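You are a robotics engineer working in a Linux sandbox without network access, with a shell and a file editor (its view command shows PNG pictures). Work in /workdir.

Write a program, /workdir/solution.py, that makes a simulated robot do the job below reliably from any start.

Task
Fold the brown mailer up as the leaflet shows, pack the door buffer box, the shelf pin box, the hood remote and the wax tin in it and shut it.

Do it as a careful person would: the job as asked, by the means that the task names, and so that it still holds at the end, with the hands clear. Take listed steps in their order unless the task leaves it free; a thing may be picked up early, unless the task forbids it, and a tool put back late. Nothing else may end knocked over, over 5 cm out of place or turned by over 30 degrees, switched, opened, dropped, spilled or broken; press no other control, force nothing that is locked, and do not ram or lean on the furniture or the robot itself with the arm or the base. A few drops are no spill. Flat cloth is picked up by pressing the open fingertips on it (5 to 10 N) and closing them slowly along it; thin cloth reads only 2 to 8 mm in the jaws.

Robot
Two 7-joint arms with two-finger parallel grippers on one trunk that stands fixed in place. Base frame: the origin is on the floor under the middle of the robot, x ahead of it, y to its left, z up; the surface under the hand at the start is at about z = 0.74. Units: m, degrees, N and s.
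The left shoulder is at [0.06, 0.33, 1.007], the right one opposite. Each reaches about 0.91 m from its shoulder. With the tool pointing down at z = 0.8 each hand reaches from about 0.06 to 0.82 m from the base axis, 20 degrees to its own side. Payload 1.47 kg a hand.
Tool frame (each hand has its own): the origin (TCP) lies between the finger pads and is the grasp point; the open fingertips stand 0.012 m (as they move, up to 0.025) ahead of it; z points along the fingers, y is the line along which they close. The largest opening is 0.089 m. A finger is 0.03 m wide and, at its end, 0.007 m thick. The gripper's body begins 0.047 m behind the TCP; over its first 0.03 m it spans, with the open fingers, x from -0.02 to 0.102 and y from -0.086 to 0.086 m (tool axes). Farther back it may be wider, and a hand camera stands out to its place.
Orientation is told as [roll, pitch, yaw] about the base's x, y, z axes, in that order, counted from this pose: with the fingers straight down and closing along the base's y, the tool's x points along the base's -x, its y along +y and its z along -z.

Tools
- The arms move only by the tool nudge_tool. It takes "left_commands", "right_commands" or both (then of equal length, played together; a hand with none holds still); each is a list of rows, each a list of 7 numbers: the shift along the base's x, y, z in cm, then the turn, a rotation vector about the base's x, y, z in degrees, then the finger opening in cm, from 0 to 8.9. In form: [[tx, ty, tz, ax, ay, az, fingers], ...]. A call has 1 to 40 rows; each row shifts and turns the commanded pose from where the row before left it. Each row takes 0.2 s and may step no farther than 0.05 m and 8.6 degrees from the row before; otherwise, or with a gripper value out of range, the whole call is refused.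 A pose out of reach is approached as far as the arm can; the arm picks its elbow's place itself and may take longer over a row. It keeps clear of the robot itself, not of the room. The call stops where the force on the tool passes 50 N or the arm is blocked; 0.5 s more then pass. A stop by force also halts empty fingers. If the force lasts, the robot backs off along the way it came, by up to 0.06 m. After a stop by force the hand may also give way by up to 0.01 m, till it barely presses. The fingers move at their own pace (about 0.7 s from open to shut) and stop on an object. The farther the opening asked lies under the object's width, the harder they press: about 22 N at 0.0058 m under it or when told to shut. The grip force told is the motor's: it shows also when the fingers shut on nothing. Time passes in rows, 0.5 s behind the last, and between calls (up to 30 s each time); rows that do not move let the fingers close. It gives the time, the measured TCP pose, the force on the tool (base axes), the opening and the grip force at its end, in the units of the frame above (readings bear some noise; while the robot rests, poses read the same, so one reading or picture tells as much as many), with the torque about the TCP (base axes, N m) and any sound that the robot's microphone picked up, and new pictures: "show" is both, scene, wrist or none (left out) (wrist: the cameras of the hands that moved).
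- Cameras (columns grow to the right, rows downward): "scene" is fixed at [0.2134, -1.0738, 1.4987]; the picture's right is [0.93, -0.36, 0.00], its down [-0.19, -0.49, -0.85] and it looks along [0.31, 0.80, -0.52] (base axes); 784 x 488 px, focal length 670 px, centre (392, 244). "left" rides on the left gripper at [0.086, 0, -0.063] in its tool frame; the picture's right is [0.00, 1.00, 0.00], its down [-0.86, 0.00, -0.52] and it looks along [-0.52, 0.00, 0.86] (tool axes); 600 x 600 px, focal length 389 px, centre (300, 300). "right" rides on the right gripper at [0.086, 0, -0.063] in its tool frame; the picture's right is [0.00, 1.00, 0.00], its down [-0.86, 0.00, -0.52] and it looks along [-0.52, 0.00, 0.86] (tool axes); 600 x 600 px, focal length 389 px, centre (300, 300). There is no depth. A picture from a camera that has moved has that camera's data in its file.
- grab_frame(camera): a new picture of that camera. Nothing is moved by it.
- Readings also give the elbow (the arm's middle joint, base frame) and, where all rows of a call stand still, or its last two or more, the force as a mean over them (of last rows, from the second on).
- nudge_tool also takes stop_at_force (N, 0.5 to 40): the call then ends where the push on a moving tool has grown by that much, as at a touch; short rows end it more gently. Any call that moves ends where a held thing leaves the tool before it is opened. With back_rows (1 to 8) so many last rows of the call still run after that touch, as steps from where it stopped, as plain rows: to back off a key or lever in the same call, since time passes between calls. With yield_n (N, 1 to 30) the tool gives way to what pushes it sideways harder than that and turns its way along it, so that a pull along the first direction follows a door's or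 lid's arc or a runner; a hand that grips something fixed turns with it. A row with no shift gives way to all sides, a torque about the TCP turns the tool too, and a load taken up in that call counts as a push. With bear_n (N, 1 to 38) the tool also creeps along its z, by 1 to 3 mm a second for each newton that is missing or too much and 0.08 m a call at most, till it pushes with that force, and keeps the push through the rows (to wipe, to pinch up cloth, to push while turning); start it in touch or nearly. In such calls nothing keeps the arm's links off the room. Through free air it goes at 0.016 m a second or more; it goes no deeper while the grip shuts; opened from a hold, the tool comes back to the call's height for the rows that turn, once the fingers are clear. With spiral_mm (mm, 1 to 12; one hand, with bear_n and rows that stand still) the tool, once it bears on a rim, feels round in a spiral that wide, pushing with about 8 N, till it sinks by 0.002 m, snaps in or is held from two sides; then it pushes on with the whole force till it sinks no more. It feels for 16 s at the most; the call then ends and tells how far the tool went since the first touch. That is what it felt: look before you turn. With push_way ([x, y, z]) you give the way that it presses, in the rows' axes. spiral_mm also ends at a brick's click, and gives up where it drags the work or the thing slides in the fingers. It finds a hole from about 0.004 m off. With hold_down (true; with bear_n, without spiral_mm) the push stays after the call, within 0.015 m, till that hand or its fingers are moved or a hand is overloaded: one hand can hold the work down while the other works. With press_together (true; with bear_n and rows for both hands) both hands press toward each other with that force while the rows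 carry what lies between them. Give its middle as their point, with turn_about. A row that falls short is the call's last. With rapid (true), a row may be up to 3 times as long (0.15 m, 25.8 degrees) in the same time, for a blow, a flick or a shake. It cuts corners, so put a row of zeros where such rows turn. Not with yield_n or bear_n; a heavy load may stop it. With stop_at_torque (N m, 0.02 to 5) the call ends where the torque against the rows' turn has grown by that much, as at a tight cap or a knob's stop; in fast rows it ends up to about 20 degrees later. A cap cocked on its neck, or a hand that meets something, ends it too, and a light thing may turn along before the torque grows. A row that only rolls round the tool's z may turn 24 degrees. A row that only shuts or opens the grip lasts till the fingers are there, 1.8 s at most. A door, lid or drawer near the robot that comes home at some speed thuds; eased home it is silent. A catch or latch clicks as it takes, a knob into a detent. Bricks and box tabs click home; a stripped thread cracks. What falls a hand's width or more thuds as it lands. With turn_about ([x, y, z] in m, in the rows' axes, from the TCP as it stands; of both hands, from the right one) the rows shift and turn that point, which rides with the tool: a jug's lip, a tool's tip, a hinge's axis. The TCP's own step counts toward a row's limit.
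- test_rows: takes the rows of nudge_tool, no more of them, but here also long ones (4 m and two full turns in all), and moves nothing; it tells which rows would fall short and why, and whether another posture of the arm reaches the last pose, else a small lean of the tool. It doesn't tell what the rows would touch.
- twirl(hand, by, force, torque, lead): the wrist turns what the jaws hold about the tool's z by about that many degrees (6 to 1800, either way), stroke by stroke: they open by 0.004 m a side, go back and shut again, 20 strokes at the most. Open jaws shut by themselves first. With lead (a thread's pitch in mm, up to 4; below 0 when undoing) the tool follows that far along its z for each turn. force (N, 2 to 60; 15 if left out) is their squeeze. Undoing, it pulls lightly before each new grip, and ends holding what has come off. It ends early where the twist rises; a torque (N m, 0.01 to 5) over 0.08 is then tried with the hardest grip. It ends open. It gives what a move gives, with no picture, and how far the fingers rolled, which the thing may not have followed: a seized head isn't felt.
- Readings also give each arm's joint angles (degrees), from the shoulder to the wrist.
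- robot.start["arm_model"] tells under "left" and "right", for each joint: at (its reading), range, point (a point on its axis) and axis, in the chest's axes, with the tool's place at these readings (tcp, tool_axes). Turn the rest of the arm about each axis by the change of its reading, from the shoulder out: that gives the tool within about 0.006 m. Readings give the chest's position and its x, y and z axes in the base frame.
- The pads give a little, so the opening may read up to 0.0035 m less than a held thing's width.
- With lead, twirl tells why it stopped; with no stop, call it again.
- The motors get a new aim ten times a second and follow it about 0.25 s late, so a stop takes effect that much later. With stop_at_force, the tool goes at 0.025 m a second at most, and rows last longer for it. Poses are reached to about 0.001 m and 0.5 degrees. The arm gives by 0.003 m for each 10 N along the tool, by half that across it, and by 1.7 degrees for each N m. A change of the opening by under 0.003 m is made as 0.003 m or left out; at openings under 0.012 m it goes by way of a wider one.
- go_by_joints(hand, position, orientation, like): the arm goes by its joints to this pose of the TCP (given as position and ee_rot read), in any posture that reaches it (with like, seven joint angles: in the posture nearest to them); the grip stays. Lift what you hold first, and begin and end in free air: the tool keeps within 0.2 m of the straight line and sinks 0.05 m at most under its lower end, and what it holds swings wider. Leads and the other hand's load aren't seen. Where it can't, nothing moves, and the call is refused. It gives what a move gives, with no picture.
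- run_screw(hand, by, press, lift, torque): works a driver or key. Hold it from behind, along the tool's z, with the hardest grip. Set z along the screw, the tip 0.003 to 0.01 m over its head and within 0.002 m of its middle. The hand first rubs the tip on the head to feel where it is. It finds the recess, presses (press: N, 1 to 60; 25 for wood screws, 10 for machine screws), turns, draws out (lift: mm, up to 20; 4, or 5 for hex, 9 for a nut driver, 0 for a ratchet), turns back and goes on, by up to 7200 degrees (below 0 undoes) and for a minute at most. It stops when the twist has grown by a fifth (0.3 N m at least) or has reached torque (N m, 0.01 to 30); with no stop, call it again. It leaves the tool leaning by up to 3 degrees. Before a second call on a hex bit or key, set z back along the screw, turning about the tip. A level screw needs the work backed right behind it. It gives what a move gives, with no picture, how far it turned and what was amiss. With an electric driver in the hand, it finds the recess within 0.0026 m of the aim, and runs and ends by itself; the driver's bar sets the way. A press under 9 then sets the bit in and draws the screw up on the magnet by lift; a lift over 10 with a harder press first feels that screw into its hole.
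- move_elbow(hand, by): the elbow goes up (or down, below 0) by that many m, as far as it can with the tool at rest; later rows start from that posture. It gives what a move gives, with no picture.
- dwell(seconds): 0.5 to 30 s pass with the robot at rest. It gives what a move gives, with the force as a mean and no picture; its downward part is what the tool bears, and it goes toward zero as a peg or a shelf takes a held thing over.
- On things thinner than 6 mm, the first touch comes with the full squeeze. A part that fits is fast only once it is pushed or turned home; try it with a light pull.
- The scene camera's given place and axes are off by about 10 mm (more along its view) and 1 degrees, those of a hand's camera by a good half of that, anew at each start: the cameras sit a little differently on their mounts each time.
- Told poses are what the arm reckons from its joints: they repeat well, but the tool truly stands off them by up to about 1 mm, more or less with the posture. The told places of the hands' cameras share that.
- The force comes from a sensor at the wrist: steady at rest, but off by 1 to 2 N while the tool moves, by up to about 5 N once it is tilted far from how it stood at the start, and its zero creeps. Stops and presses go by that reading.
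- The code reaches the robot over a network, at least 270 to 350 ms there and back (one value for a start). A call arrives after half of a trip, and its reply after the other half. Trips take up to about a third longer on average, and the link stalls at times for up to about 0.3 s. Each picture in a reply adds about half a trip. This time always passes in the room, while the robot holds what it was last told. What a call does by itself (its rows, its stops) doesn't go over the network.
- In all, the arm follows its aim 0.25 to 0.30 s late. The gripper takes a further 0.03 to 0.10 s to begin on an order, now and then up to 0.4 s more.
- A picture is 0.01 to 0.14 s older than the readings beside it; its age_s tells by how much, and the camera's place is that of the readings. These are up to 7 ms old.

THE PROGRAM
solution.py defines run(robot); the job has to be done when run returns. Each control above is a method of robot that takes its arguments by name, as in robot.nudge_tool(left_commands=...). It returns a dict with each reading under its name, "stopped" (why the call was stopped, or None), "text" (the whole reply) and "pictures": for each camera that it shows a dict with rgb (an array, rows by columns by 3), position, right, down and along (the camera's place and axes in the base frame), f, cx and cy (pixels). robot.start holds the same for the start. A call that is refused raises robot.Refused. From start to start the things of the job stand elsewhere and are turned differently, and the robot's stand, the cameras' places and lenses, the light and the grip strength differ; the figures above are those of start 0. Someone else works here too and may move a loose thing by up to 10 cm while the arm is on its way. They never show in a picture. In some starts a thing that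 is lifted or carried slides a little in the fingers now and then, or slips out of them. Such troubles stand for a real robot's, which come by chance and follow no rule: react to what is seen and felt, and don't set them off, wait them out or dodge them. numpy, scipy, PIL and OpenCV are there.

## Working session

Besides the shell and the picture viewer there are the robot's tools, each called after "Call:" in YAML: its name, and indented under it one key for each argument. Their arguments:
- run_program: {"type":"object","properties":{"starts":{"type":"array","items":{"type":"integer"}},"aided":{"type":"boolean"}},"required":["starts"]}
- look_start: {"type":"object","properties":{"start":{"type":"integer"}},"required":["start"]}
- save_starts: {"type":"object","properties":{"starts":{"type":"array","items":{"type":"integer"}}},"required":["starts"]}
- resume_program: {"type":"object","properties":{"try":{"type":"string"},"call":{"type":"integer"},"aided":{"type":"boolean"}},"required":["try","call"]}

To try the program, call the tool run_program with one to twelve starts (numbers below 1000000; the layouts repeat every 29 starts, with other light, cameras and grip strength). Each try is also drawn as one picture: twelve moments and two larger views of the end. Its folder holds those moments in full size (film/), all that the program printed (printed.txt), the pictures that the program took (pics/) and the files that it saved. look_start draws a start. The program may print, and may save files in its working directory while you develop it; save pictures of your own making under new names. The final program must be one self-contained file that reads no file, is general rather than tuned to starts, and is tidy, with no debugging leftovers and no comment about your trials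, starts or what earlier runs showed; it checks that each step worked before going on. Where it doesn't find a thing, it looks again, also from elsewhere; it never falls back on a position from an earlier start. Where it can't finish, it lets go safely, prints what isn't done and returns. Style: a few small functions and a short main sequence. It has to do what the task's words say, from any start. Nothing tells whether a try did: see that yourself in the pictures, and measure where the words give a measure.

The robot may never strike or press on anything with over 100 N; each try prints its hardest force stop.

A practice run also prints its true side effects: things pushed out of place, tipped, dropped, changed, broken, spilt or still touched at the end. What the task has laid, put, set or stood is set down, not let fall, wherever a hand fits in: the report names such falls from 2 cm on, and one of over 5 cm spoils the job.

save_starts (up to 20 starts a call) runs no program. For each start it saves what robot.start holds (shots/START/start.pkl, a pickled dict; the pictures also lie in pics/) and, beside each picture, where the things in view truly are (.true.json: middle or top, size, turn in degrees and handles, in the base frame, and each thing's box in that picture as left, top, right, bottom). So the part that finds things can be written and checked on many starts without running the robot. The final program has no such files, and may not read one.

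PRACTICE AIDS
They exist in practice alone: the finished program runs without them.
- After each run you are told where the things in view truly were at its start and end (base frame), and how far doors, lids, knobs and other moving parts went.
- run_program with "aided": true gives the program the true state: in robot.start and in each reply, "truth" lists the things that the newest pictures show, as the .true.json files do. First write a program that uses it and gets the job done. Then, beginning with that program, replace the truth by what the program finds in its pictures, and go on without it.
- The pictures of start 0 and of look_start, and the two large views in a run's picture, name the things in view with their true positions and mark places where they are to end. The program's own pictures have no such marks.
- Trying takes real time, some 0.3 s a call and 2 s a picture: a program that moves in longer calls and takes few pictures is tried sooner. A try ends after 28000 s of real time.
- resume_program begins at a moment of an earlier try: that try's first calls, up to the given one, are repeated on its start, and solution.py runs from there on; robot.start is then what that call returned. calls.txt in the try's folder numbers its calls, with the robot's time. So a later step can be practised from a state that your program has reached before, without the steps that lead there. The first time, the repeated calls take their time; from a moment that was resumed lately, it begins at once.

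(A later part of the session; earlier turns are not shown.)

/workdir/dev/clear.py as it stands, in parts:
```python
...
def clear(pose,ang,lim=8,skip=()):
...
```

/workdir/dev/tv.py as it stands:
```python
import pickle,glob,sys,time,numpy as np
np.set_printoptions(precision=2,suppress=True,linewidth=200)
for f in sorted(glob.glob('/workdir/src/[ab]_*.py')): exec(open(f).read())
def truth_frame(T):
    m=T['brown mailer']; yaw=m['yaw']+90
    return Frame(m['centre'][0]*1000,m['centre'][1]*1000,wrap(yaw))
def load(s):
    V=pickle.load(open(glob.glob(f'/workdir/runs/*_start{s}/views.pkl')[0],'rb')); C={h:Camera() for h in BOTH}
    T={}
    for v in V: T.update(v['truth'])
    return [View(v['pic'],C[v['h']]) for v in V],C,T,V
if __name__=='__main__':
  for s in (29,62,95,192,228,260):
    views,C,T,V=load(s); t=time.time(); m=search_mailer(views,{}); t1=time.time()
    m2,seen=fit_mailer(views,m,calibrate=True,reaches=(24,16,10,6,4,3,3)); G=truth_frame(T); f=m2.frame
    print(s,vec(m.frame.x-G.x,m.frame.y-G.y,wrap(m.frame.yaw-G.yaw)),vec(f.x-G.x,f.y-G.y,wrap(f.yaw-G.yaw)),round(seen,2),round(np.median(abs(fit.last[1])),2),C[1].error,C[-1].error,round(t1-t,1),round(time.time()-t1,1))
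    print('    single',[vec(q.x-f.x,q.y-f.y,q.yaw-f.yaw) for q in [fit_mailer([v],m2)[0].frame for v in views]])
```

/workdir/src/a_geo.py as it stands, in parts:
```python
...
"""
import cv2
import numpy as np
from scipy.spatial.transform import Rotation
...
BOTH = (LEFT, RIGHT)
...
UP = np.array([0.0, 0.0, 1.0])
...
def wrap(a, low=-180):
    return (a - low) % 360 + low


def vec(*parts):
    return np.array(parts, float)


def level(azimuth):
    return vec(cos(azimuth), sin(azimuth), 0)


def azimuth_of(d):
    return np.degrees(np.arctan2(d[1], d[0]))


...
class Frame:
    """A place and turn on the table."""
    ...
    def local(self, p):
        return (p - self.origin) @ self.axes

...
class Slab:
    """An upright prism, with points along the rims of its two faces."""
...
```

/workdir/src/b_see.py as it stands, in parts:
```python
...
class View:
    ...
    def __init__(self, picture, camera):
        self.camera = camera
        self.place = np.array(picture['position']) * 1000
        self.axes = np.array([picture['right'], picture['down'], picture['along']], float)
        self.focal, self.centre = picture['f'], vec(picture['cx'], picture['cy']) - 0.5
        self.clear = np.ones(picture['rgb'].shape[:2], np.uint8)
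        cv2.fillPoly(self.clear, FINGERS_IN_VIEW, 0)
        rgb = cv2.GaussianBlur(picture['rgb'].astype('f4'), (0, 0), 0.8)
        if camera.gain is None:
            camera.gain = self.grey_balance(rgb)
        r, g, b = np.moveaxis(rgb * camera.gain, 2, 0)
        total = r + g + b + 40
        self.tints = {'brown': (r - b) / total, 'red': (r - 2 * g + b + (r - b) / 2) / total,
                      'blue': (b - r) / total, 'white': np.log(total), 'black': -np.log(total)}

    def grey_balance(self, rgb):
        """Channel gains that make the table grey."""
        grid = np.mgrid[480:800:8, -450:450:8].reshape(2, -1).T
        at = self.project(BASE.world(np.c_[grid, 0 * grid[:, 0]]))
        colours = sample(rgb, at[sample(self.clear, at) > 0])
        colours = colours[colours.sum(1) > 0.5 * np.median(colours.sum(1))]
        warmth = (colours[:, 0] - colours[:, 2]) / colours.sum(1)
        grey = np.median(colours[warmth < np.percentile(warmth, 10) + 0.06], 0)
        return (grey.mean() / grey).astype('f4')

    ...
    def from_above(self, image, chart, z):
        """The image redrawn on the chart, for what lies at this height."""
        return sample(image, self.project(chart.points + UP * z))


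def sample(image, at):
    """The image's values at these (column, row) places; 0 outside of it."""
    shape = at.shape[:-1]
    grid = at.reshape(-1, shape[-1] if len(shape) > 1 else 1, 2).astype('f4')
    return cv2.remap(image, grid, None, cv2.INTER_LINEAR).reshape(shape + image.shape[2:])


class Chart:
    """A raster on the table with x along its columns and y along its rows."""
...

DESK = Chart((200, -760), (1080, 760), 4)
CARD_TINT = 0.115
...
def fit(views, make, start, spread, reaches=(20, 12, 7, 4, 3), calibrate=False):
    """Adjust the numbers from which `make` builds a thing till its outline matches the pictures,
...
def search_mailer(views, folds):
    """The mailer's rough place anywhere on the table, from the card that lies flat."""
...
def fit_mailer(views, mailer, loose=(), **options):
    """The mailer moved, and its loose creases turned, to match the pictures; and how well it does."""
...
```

View /workdir/start0/pics/000_scene.png

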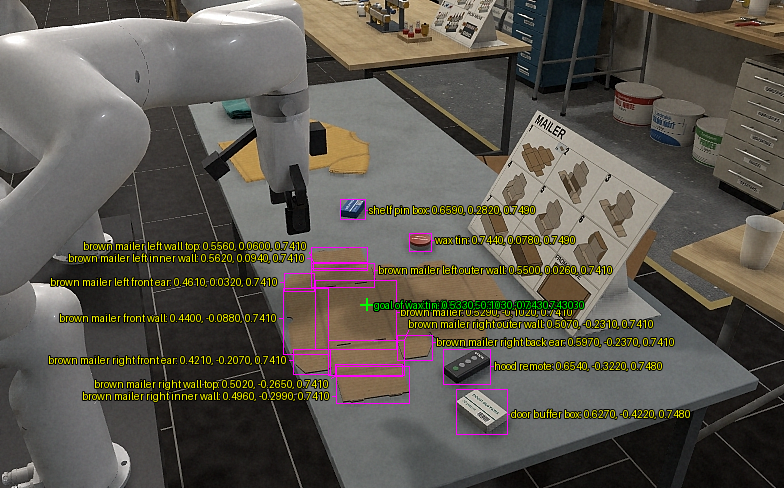

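View /workdir/dev/all_scene.png

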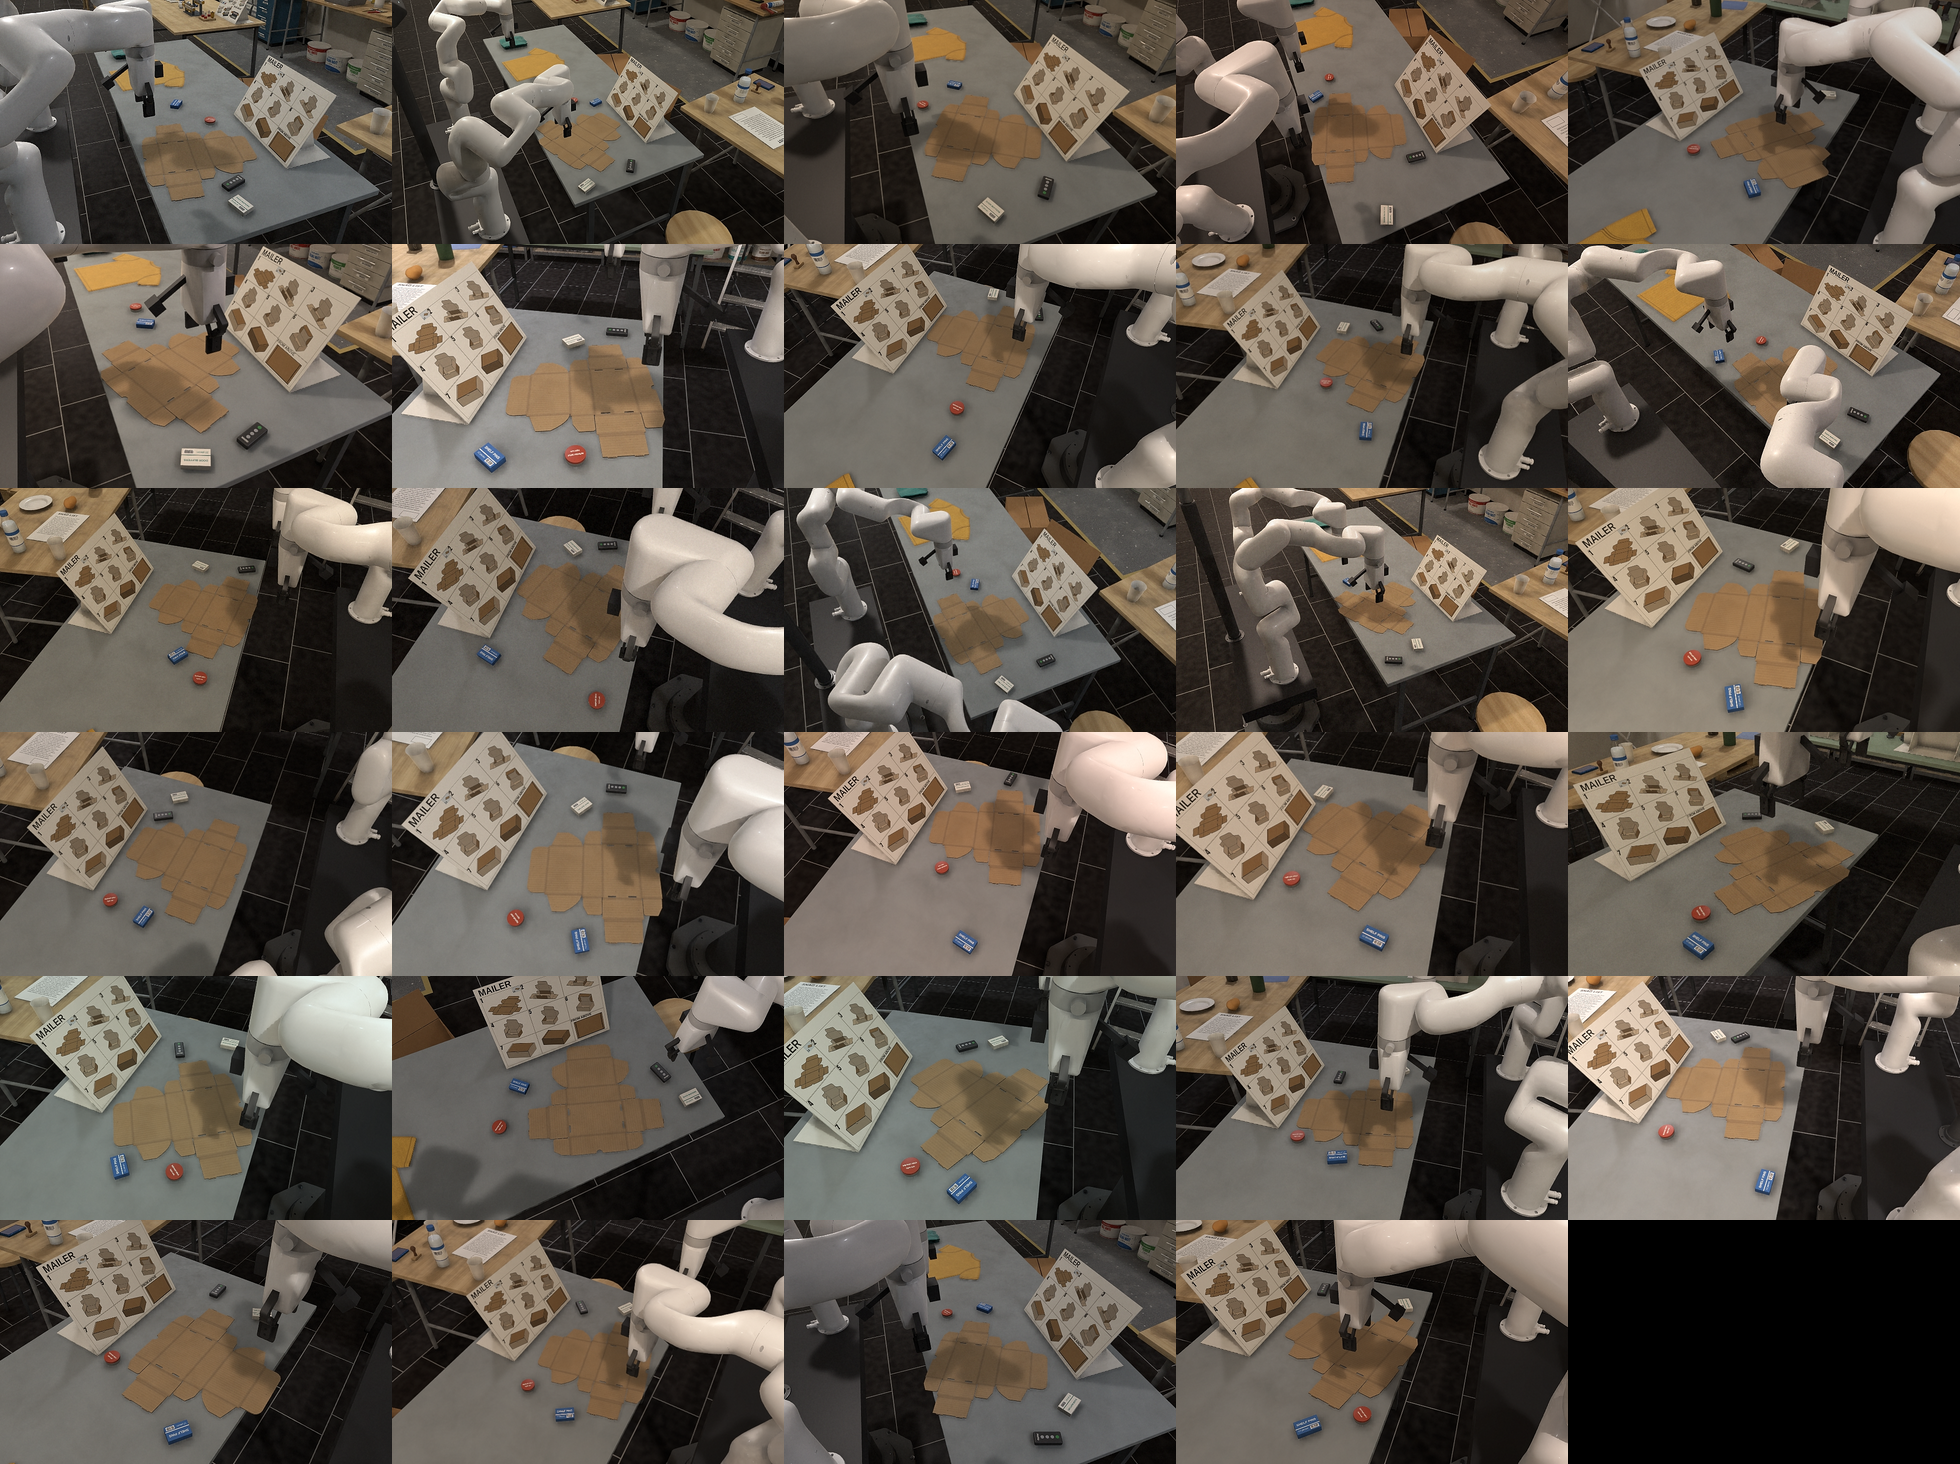

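```bash
cd /workdir; cat dev/items.py; python3 dev/items.py; ls shots/0 shots/0/pics; ls runs | tail -20
```

```text
import json,glob,numpy as np
for s in range(29):
    T={}
    for f in glob.glob(f'/workdir/shots/{s}/pics/*.true.json'):
        for t in json.load(open(f))['things']: T[t['name']]=t
    m=T['brown mailer']; o=f"{s:2d} M({m['centre'][0]*1e3:.0f},{m['centre'][1]*1e3:4.0f},{(m['yaw']+270)%360-180:4.0f})"
    for n in ('door buffer box','hood remote','shelf pin box','wax tin'):
        if n in T:
            c=np.array(T[n]['centre'])*1e3; r=np.hypot(c[0]-60,abs(c[1])-330)
            o+=f" {n[0]}({c[0]:.0f},{c[1]:4.0f},{T[n]['yaw']:4.0f} r{r:.0f})"
        else: o+=f' {n[0]} -'
    print(o,[k for k in T if 'mailer' not in k and k not in ('door buffer box','hood remote','shelf pin box','wax tin')])
 0 M(529,-102,  -9) d(627,-422, -73 r574) h(654,-322, 106 r594) s(659, 282,  52 r601) w(744,  78, 146 r729) []
 1 M(539, -20,  21) d(476,-307,-161 r417) h(716,-285, -38 r658) s(802, 246,-167 r747) w(691, 316,-127 r631) ['yellow t-shirt']
 2 M(597,  -4, -32) d(566,-354, -64 r507) h(758,-341, 136 r698) s(645, 301, -39 r586) w(475, 198, 122 r435) []
 3 M(521,-109, -18) d(571,-511,  66 r542) h(781,-344,  83 r721) s(473, 131,-160 r458) w(571, 227,  65 r521) []
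 4 M(612,  52, 147) d(513,-327,-156 r453) h(676,-352,  89 r616) s(518, 341, -41 r458) w(800, 292,  24 r741) []
 5 M(545, -95,  20) d(531,-394, 154 r475) h(683,-390, -73 r626) s(601, 210, -32 r554) w(602, 342, -28 r542) []
 6 M(532, -42,  15) d(696,-260,-138 r640) h(556,-349, -87 r496) s(773, 246, 151 r718) w(585, 206,  22 r539) []
 7 M(573, -35,   6) d(721,-308, 104 r661) h(485,-267,  22 r430) s(549, 440,-102 r501) w(578, 306, 178 r519) []
 8 M(510,  35,  -9) d(775,-165,  95 r734) h(636,-237,  44 r583) s(487, 358, -75 r428) w(701, 195,-161 r655) []
 9 M(575,   5,  -3) d(558,-285, -85 r500) h(719,-296,-163 r660) s(520, 307,-121 r461) w(716, 243,  23 r662) []
10 M(609,-166,  -6) d(773,-427, 162 r720) h(563,-466, 114 r521) s(700,  92,  55 r683) w(597, 164,-174 r562) []
11 M(558, -44, -16) d(725,-304, 145 r666) h(597,-361, -70 r538) s(835, 205, -15 r785) w(473, 245, -75 r422) []
12 M(524,  20,   6) d(565,-295, 115 r506) h(778,-258,  92 r722) s(659, 270,  62 r602) w(596, 382, -95 r539) []
13 M(584,-103,  27) d(666,-428,-109 r614) h(521,-466,-118 r481) s(567, 192, -73 r525) w(717, 163, 145 r678) []
14 M(575,  10,  17) d(695,-349,  75 r635) h(804,-167,  81 r762) s(582, 305, -54 r523) w(742, 252, 157 r686) []
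15 M(544,  28,  -2) d(768,-259,  37 r712) h(787,-135, 121 r753) s(660, 297, -99 r601) w(789, 283,-147 r731) []
16 M(562,  23,  18) d(764,-176,  61 r721) h(669,-300, 103 r610) s(610, 279, -60 r552) w(808, 278, -30 r750) []
17 M(547,-216,  14) d(802,-386,  34 r744) h(620,-505, 174 r587) s(544, 235, 167 r493) w(713,  24,  47 r721) []
18 M(571, -23, -18) d(865,-226, -99 r812) h(458,-359, -60 r399) s(531, 276, 168 r474) w(804, 167,-153 r762) []
19 M(516,   9, -16) d(564,-283, -31 r506) h(833,-191, -49 r785) s(519, 371,-179 r461) w(588, 299, 160 r529) []
20 M(572,  30,  33) d(594,-308,   4 r534) h(764,-203,-152 r715) s(724, 306, -48 r664) w(575, 267, 145 r519) []
21 M(571,  -6, -19) d(501,-342, -89 r441) h(632,-295, -77 r573) s(791, 192,-134 r744) w(674, 306, -53 r614) ['yellow t-shirt']
22 M(552,  24, -30) d(594,-321,-137 r534) h(703,-270, 128 r646) s(571, 294,  60 r512) w(712, 267,-151 r655) []
23 M(543, 103,  11) d(524,-201,-140 r482) h(763, -87,-176 r744) s(624, 334,  20 r564) w(784, 283,-162 r726) []
24 M(568, -81,   7) d(777,-347, 133 r717) h(681,-356, -42 r622) s(437, 276, -94 r381) w(772, 178, -81 r728) []
25 M(648,  60,-178) d(532,-242,-153 r480) h(737,-273,-176 r679) s(495, 293,  57 r437) w(809, 214, 173 r758) []
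26 M(530,  56,  13) d(623,-245,-118 r569) h(802,-159,-133 r761) s(587, 337,-146 r527) w(763, 301,-136 r704) []
27 M(533, -64, -29) d(783,-355,-150 r723) h(664,-431,-109 r612) s(704, 214, 128 r654) w(536, 231, -60 r486) []
28 M(518, -38, -13) d(471,-330, 119 r411) h(811,-327,  10 r751) s(569, 278,-135 r512) w(449, 200, 142 r410) []
shots/0:
pics
start.pkl

shots/0/pics:
000_left.json
000_left.png
000_left.true.json
000_right.json
000_right.png
000_right.true.json
000_scene.json
000_scene.png
000_scene.true.json
037_start9
038_start9
039_start9
040_start9
041_start9
042_start9
043_start9
044_start9
045_start9
046_start9
047_start9
048_start9
049_start126
049_start162
049_start192
049_start228
049_start260
049_start29
049_start62
049_start95
```

```bash
cd /workdir; cat > dev/tv2.py <<'E'
exec(open('/workdir/dev/tv.py').read().split("if __name__")[0])
rows=[]
for s in (29,62,192):
    views,C,T,V=load(s)
    rows.append(np.hstack([cv2.resize(v['pic']['rgb'],(330,330),interpolation=cv2.INTER_AREA) for v in V]))
    rows.append(np.hstack([cv2.resize(np.rot90(w.from_above(v['pic']['rgb']*w.clear[...,None],DESK,0))[:,::-1],(330,191),interpolation=cv2.INTER_AREA) for v,w in zip(V,views)]))
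cv2.imwrite('dev/v.png',np.vstack(rows)[...,::-1])
E
python3 dev/tv2.py
```

```text
<string>:148: RuntimeWarning: invalid value encountered in divide
```

View /workdir/dev/v.png

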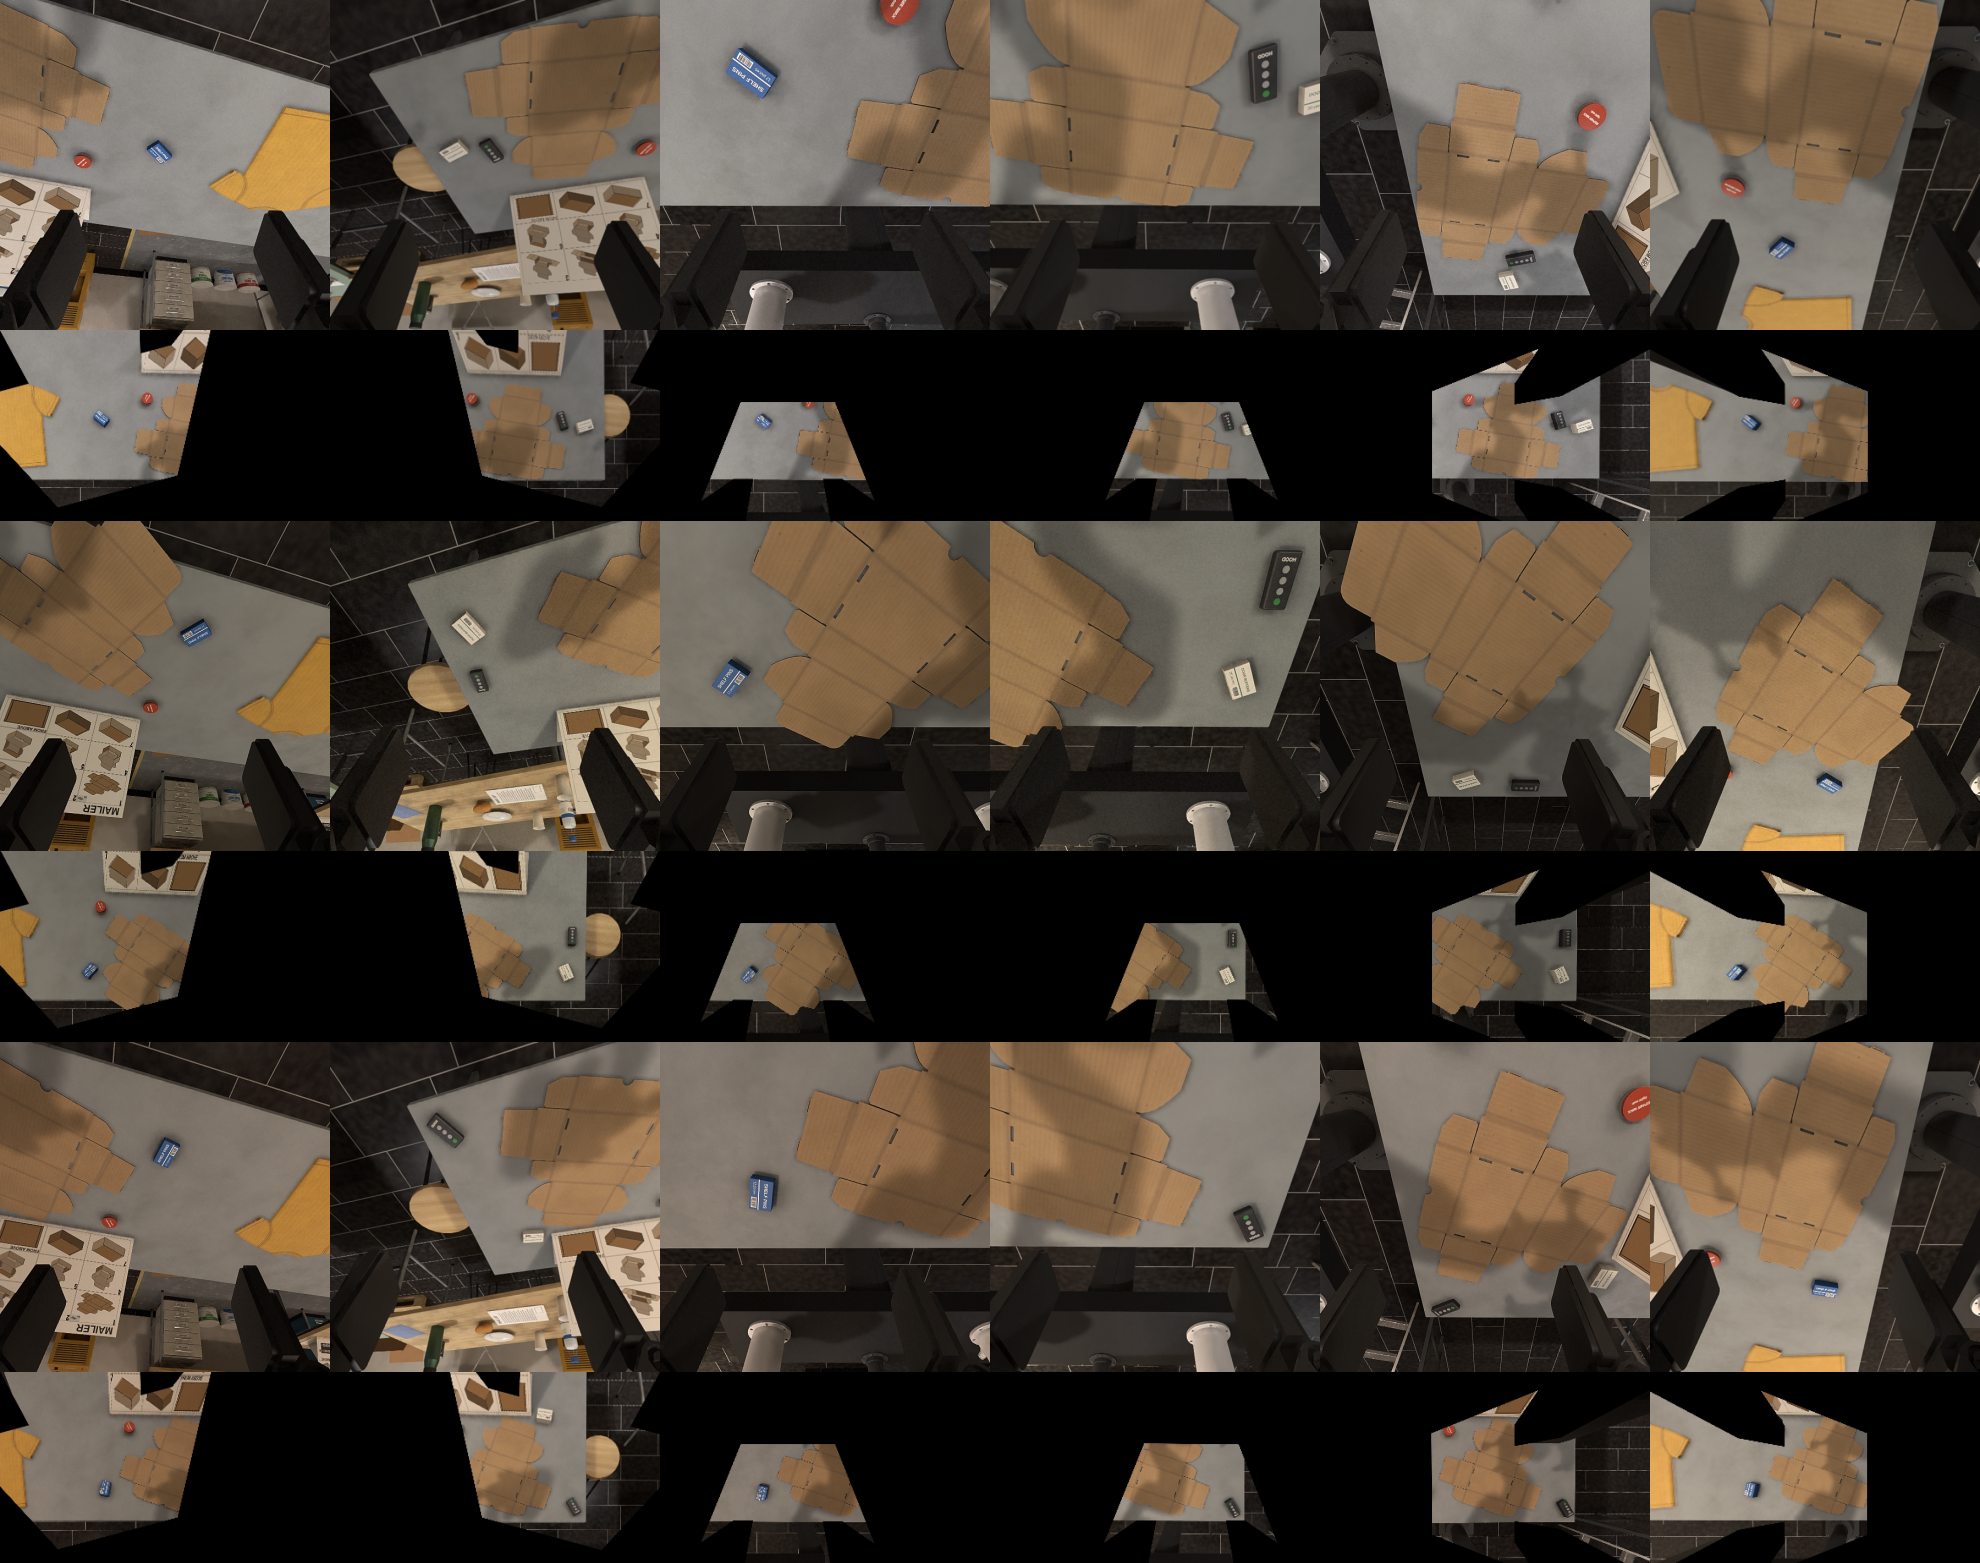

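```bash
cd /workdir
python3 - <<'E'
import re
s=open('/workdir/src/a_geo.py').read()
s=s.rstrip('\n')+'''


Kind = namedtuple('Kind', 'tint length width height contrast')
KINDS = {'door buffer box': Kind('white', 66, 44, 17, 0.12), 'hood remote': Kind('black', 78, 36, 16, 0.15),
         'shelf pin box': Kind('blue', 62, 40, 18, 0.08), 'wax tin': Kind('red', 48, 48, 18, 0.1)}


class Thing:
    """One of the things to pack, its length along the frame's first axis."""

    def __init__(self, name, frame, floor=0):
        self.name, self.frame, self.floor, self.kind = name, frame, floor, KINDS[name]
        self.tint, length, width, height, _ = self.kind
        self.round = length == width
        corners = [level(a)[:2] for a in range(0, 360, 15)] if self.round else [(1, 1), (-1, 1), (-1, -1), (1, -1)]
        self.told_from = height if self.tint == 'white' else 0  # the white box's shaded sides look like the table
        self.slab = Slab(corners * vec(length, width) / 2, height - self.told_from)

    def parts(self):
        return [(self.slab, self.frame.axes, self.frame.origin + UP * (self.floor + self.told_from))]
'''
s=s.replace("import cv2\n","from collections import namedtuple\n\nimport cv2\n")
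open('/workdir/src/a_geo.py','w').write(s)
s=open('/workdir/src/b_see.py').read()
s=s.replace("""        r, g, b = np.moveaxis(rgb * camera.gain, 2, 0)
        total = r + g + b + 40
        self.tints = {'brown': (r - b) / total, 'red': (r - 2 * g + b + (r - b) / 2) / total,
                      'blue': (b - r) / total, 'white': np.log(total), 'black': -np.log(total)}
""","""        rgb = rgb * camera.gain + 13
        r, g, b = np.moveaxis(rgb / rgb.sum(2, keepdims=True), 2, 0)
        self.tints = {'brown': r - b, 'red': 1.5 * r - 2 * g + 0.5 * b, 'blue': b - r,
                      'white': np.log(rgb.min(2)), 'black': -np.log(rgb.max(2))}
""")
s=s.replace("""        colours = sample(rgb, at[sample(self.clear, at) > 0])
""","""        colours = sample(rgb, at[sample(self.clear, at) > 0]) + 1
""")
s=s.replace("DESK = Chart((200, -760), (1080, 760), 4)","DESK = Chart((200, -760), (1040, 760), 4)")
s=s.rstrip('\n')+'''


def bare_table(views):
    """The cells of DESK that show the grey table top."""
    votes = 0
    for view in views:
        seen = view.from_above(view.clear, DESK, 0) > 0
        light, brown, red = (view.from_above(view.tints[tint], DESK, 0) for tint in ('white', 'brown', 'red'))
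        grey = seen & (abs(brown) < 0.05) & (abs(red) < 0.05)
        votes = votes + 2 * (grey & (light > np.percentile(light[grey], 85) - 0.95)) - 1 * seen
    bare = cv2.morphologyEx(np.uint8(votes > 0), cv2.MORPH_OPEN, np.ones((3, 3)))
    _, labels, sizes, _ = cv2.connectedComponentsWithStats(bare)
    return (labels > 0) & (sizes[labels, cv2.CC_STAT_AREA] > 1000)


def near_edge(bare):
    """A frame on the table's near edge, straight ahead of the robot and facing inward."""
    rows = np.flatnonzero(bare.any(1))
    x, y = DESK.points[rows, bare[rows].argmax(1), :2].T
    lines = [(x[i] - slope * y[i], slope) for i in range(0, len(x), 4) for slope in np.arange(-0.3, 0.3, 0.005)]
    start, slope = max(lines, key=lambda line: np.sum(abs(x - line[0] - line[1] * y) < 5))
    on = abs(x - start - slope * y) < 7
    slope, start = np.polyfit(y[on], x[on], 1)
    return Frame(start - DESK.step / 2, 0, -azimuth_of((1, slope)))


def likeness(name, views, chart, yaw, floor):
    """For each cell, how well the thing's tint would stand out on all four sides if it lay there."""
    kind, size = KINDS[name], 15 * chart.step + 2
    half = vec(kind.length, kind.width) / 2
    spots = Frame(0, 0, yaw).local(Chart((-60, -60), (61, 61), chart.step).points)[..., :2]
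    out = abs(spots) - half
    stamps = [np.linalg.norm(spots / half, ord=2 if kind.length == kind.width else 6, axis=2) < 0.9]
    stamps += [(abs(s * spots[..., i] - half[i] - 8) < 5) & (out[..., 1 - i] < -4) for i in (0, 1) for s in BOTH]
    total = count = 0
    for image, seen in views:
        inside, *beside = (cv2.filter2D(image, -1, np.float32(stamp / stamp.sum())) for stamp in stamps)
        total, count = total + seen * (inside - np.max(beside, 0)), count + seen
    return total / (count + 0.3)


def search_thing(name, views, allowed, floor=0):
    """The thing at the allowed cell of DESK where it is seen best, or None."""
    kind = KINDS[name]
    z = floor + kind.height * (1 if kind.tint == 'white' else 0.5)
    charts = [(view.from_above(view.tints[kind.tint], DESK, z),
               cv2.erode(view.from_above(view.clear, DESK, z), np.ones((17, 17)))) for view in views]
    yaws = range(0, 180, 180 if kind.length == kind.width else 12)
    scores = np.array([likeness(name, charts, DESK, yaw, floor) * allowed for yaw in yaws])
    turn, *cell = np.unravel_index(scores.argmax(), scores.shape)
    search_thing.last = scores.max(0), cell
    x, seen = fit(views, lambda x: Thing(name, Frame(*x), floor), [*DESK.points[tuple(cell)][:2], yaws[turn]],
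                  [10, 10, 15], reaches=(10, 6, 4, 3))
    return Thing(name, Frame(*x), floor), seen
'''
open('/workdir/src/b_see.py','w').write(s)
E
cat > dev/tv2.py <<'E'
exec(open('/workdir/dev/tv.py').read().split("if __name__")[0])
rows=[]
for s in (29,62,95,192,228,260):
    views,C,T,V=load(s); m=search_mailer(views,{}); m,seen=fit_mailer(views,m,calibrate=True,reaches=(24,16,10,6,4,3,3))
    t=time.time(); bare=bare_table(views); e=near_edge(bare); print(s,round(seen,2),'edge',vec(e.x,e.yaw),[round(near_edge(bare_table(views[i:i+2])).x,1) for i in (0,2,4)])
    top=np.zeros(bare.shape,np.uint8); cv2.fillConvexPoly(top,cv2.convexHull(cv2.findNonZero(np.uint8(bare))),1)
    allowed=cv2.erode(top,np.ones((7,7)))
    ims=[bare*255]
    for n in KINDS:
        th,seen=search_thing(n,views,allowed); sc,cell=search_thing.last; best=sc.max(); ims.append(np.clip(sc/best*255,0,255)); sc=sc.copy(); cv2.circle(sc,(int(cell[1]),int(cell[0])),10,0,-1)
        c=np.array(T[n]['centre'])*1000
        print('  ',n,vec(best,sc.max(),seen),vec(th.frame.x-c[0],th.frame.y-c[1],wrap(2*(th.frame.yaw-T[n]['yaw']))/2))
    print('   t',round(time.time()-t,1))
    rows.append(np.hstack([np.rot90(i)[:,::-1] for i in ims]).astype('u1'))
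cv2.imwrite('dev/v.png',np.vstack(rows))
E
python3 dev/tv2.py
```

```text
29 0.58 edge [389.85  -0.01] [np.float64(386.3), np.float64(390.7), np.float64(389.7)]
   door buffer box [0.31 0.27 0.87] [-1.12  0.61  0.99]
   hood remote [0.22 0.2  0.18] [ -9.03   8.69 -57.36]
   shelf pin box [0.08 0.05 0.51] [-0.9  -0.61 -2.14]
   wax tin [0.25 0.02 0.37] [-0.58  0.47 34.  ]
   t 4.2
62 0.55 edge [388.54   0.45] [np.float64(386.2), np.float64(391.2), np.float64(388.6)]
   door buffer box [0.36 0.3  0.78] [0.21 0.39 0.51]
   hood remote [0.24 0.19 0.11] [-166.34  662.05   68.22]
   shelf pin box [0.06 0.04 0.67] [-2.29 -1.55  0.03]
   wax tin [0.25 0.01 0.43] [  9.02   1.7  -24.  ]
   t 4.3
95 0.52 edge [388.76   0.17] [np.float64(385.6), np.float64(390.3), np.float64(389.5)]
   door buffer box [0.33 0.28 0.84] [-0.21 -0.11 -0.16]
   hood remote [0.23 0.23 0.13] [-145.49  546.75  -31.07]
   shelf pin box [0.07 0.06 0.07] [-5.56 14.03 52.1 ]
   wax tin [0.26 0.01 0.52] [ -1.    -0.78 -19.  ]
   t 4.2
192 0.57 edge [389.78   0.34] [np.float64(385.5), np.float64(390.8), np.float64(389.8)]
   door buffer box [0.28 0.25 0.28] [ 23.15 216.51 -68.51]
   hood remote [0.27 0.21 0.19] [ 65.91 598.68  47.9 ]
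   shelf pin box [0.09 0.04 0.22] [-0.17 -6.84 22.73]
   wax tin [0.24 0.01 0.4 ] [  6.85   0.22 -27.  ]
   t 4.1
228 0.58 edge [389.76   0.17] [np.float64(386.2), np.float64(391.1), np.float64(389.8)]
   door buffer box [0.34 0.26 0.85] [1.02 1.71 0.09]
   hood remote [0.36 0.2  0.21] [-11.69   6.74  62.65]
   shelf pin box [0.08 0.04 0.14] [ -3.54 -12.4   67.26]
   wax tin [0.22 0.01 0.29] [6.56 0.95 7.  ]
   t 4.1
260 0.51 edge [389.41   0.16] [np.float64(385.7), np.float64(389.2), np.float64(389.8)]
   door buffer box [0.37 0.26 0.8 ] [ 0.25  0.23 -0.23]
   hood remote [0.4  0.19 0.43] [ -1.25  -2.14 -89.82]
   shelf pin box [0.07 0.05 0.16] [ 9.74  2.35 50.5 ]
   wax tin [0.2  0.02 0.44] [-0.36 -0.18 38.  ]
   t 4.1<string>:150: RuntimeWarning: invalid value encountered in divide
```

View /workdir/dev/v.png

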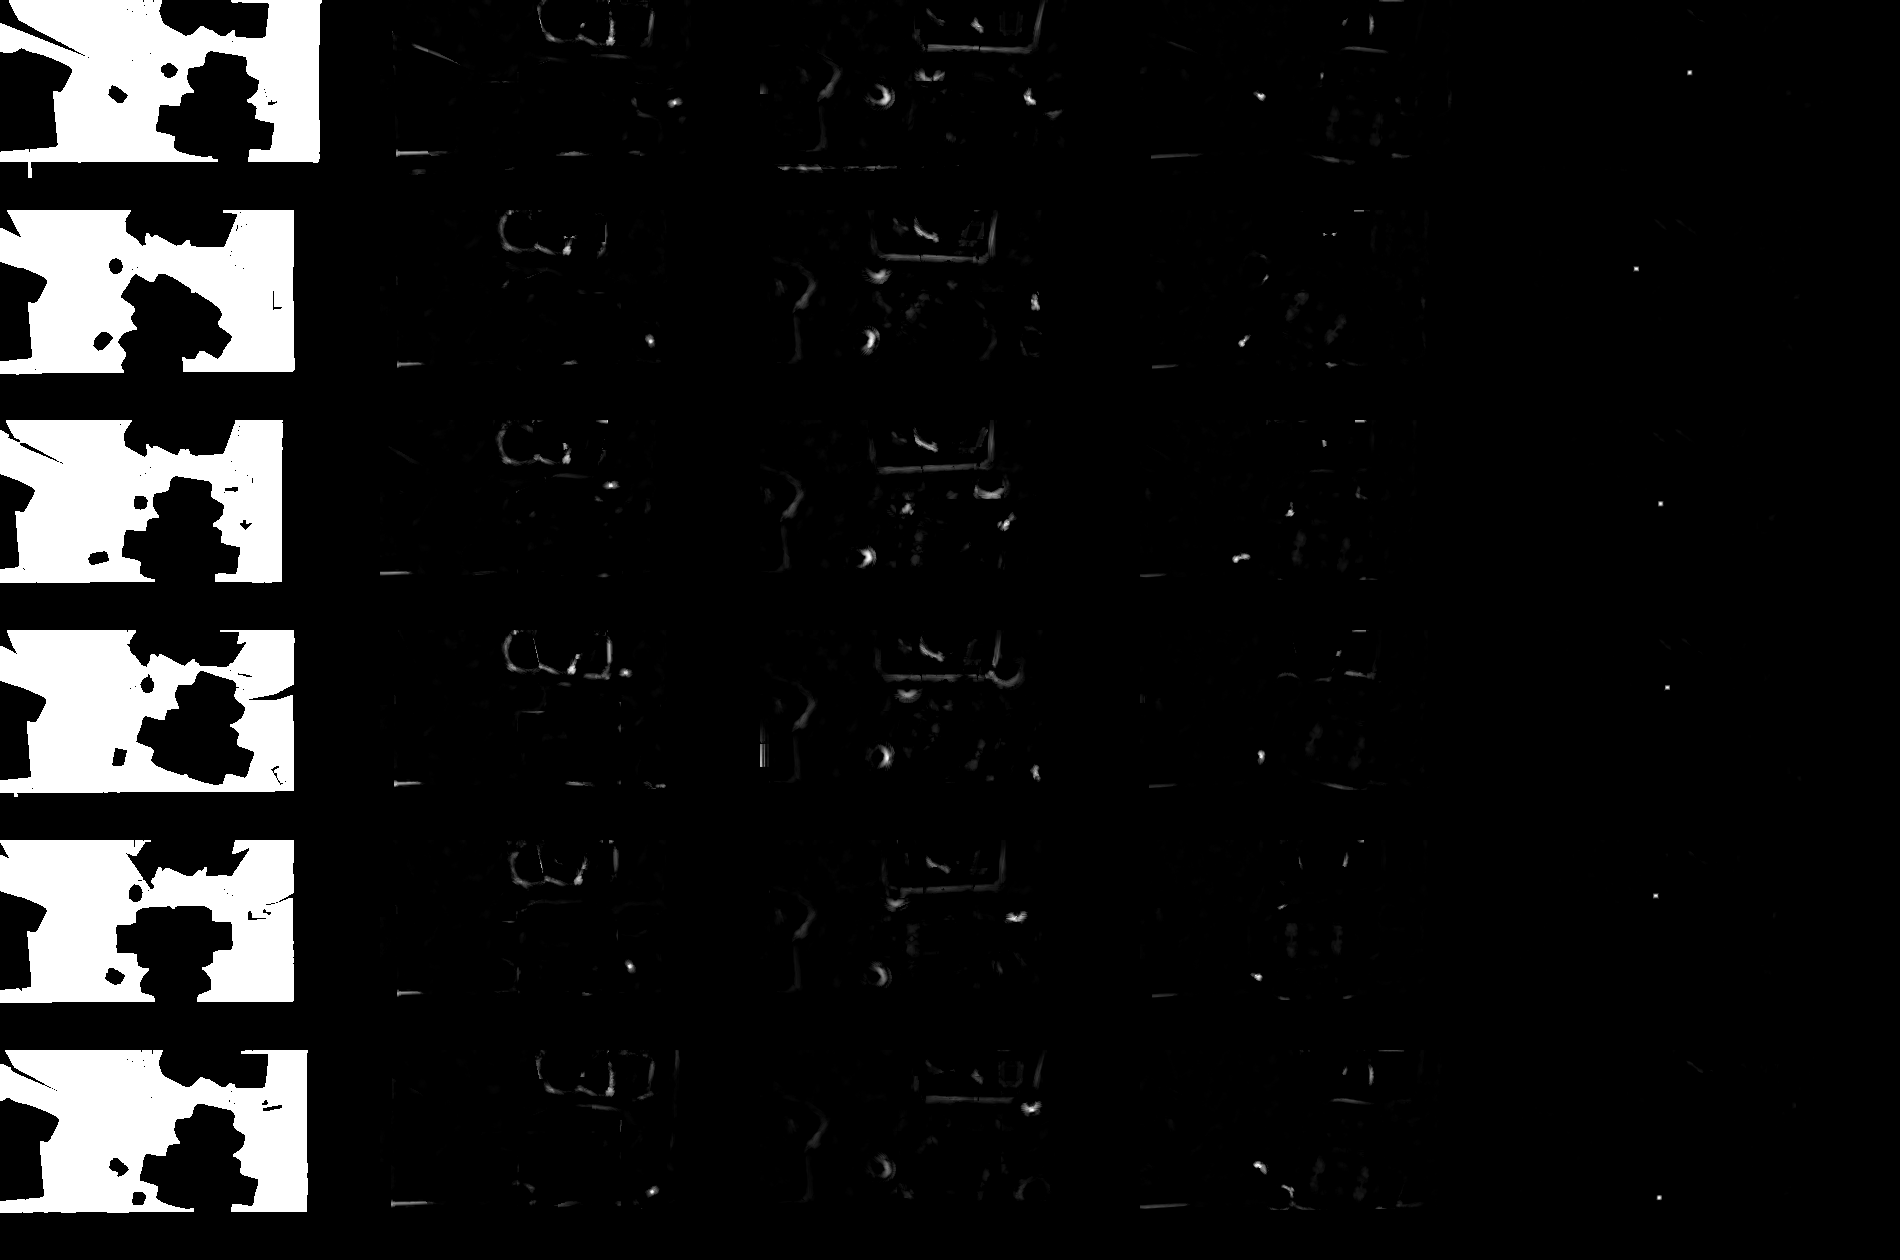

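```bash
cd /workdir; cat > dev/tv3.py <<'E'
exec(open('/workdir/dev/tv.py').read().split("if __name__")[0])
rows=[]
for n in KINDS:
  for ss in ((29,62,95),(192,228,260)):
    ims=[]
    for s in ss:
        views,C,T,V=load(s); m=search_mailer(views,{}); m,seen=fit_mailer(views,m,calibrate=True,reaches=(24,16,10,6,4,3,3))
        c=np.array(T[n]['centre'])*1000; ch=Chart(c[:2]-75,c[:2]+74.9,1)
        for w,v in zip(views,V):
            if w.from_above(w.clear,ch,17)[50:100,50:100].min()>0:
                ims.append(w.from_above(v['pic']['rgb'],ch,KINDS[n].height))
    ims=(ims+[0*ims[0]]*12)[:12]; rows.append(np.hstack(ims))
cv2.imwrite('dev/v.png',np.vstack(rows)[...,::-1])
E
python3 dev/tv3.py; grep -n "" src/b_see.py | sed -n 148,151p
```

```text
148:        change = np.zeros(len(x))
149:        for scale in (reach / 2, reach / 3, reach / 4, reach / 4):
150:            weighted = slope.T / (1 + ((miss + slope @ change) / scale) ** 2) ** 2 / 9
151:            change = -np.linalg.solve(weighted @ slope + np.diag(spread ** -2.0),<string>:150: RuntimeWarning: invalid value encountered in divide
```

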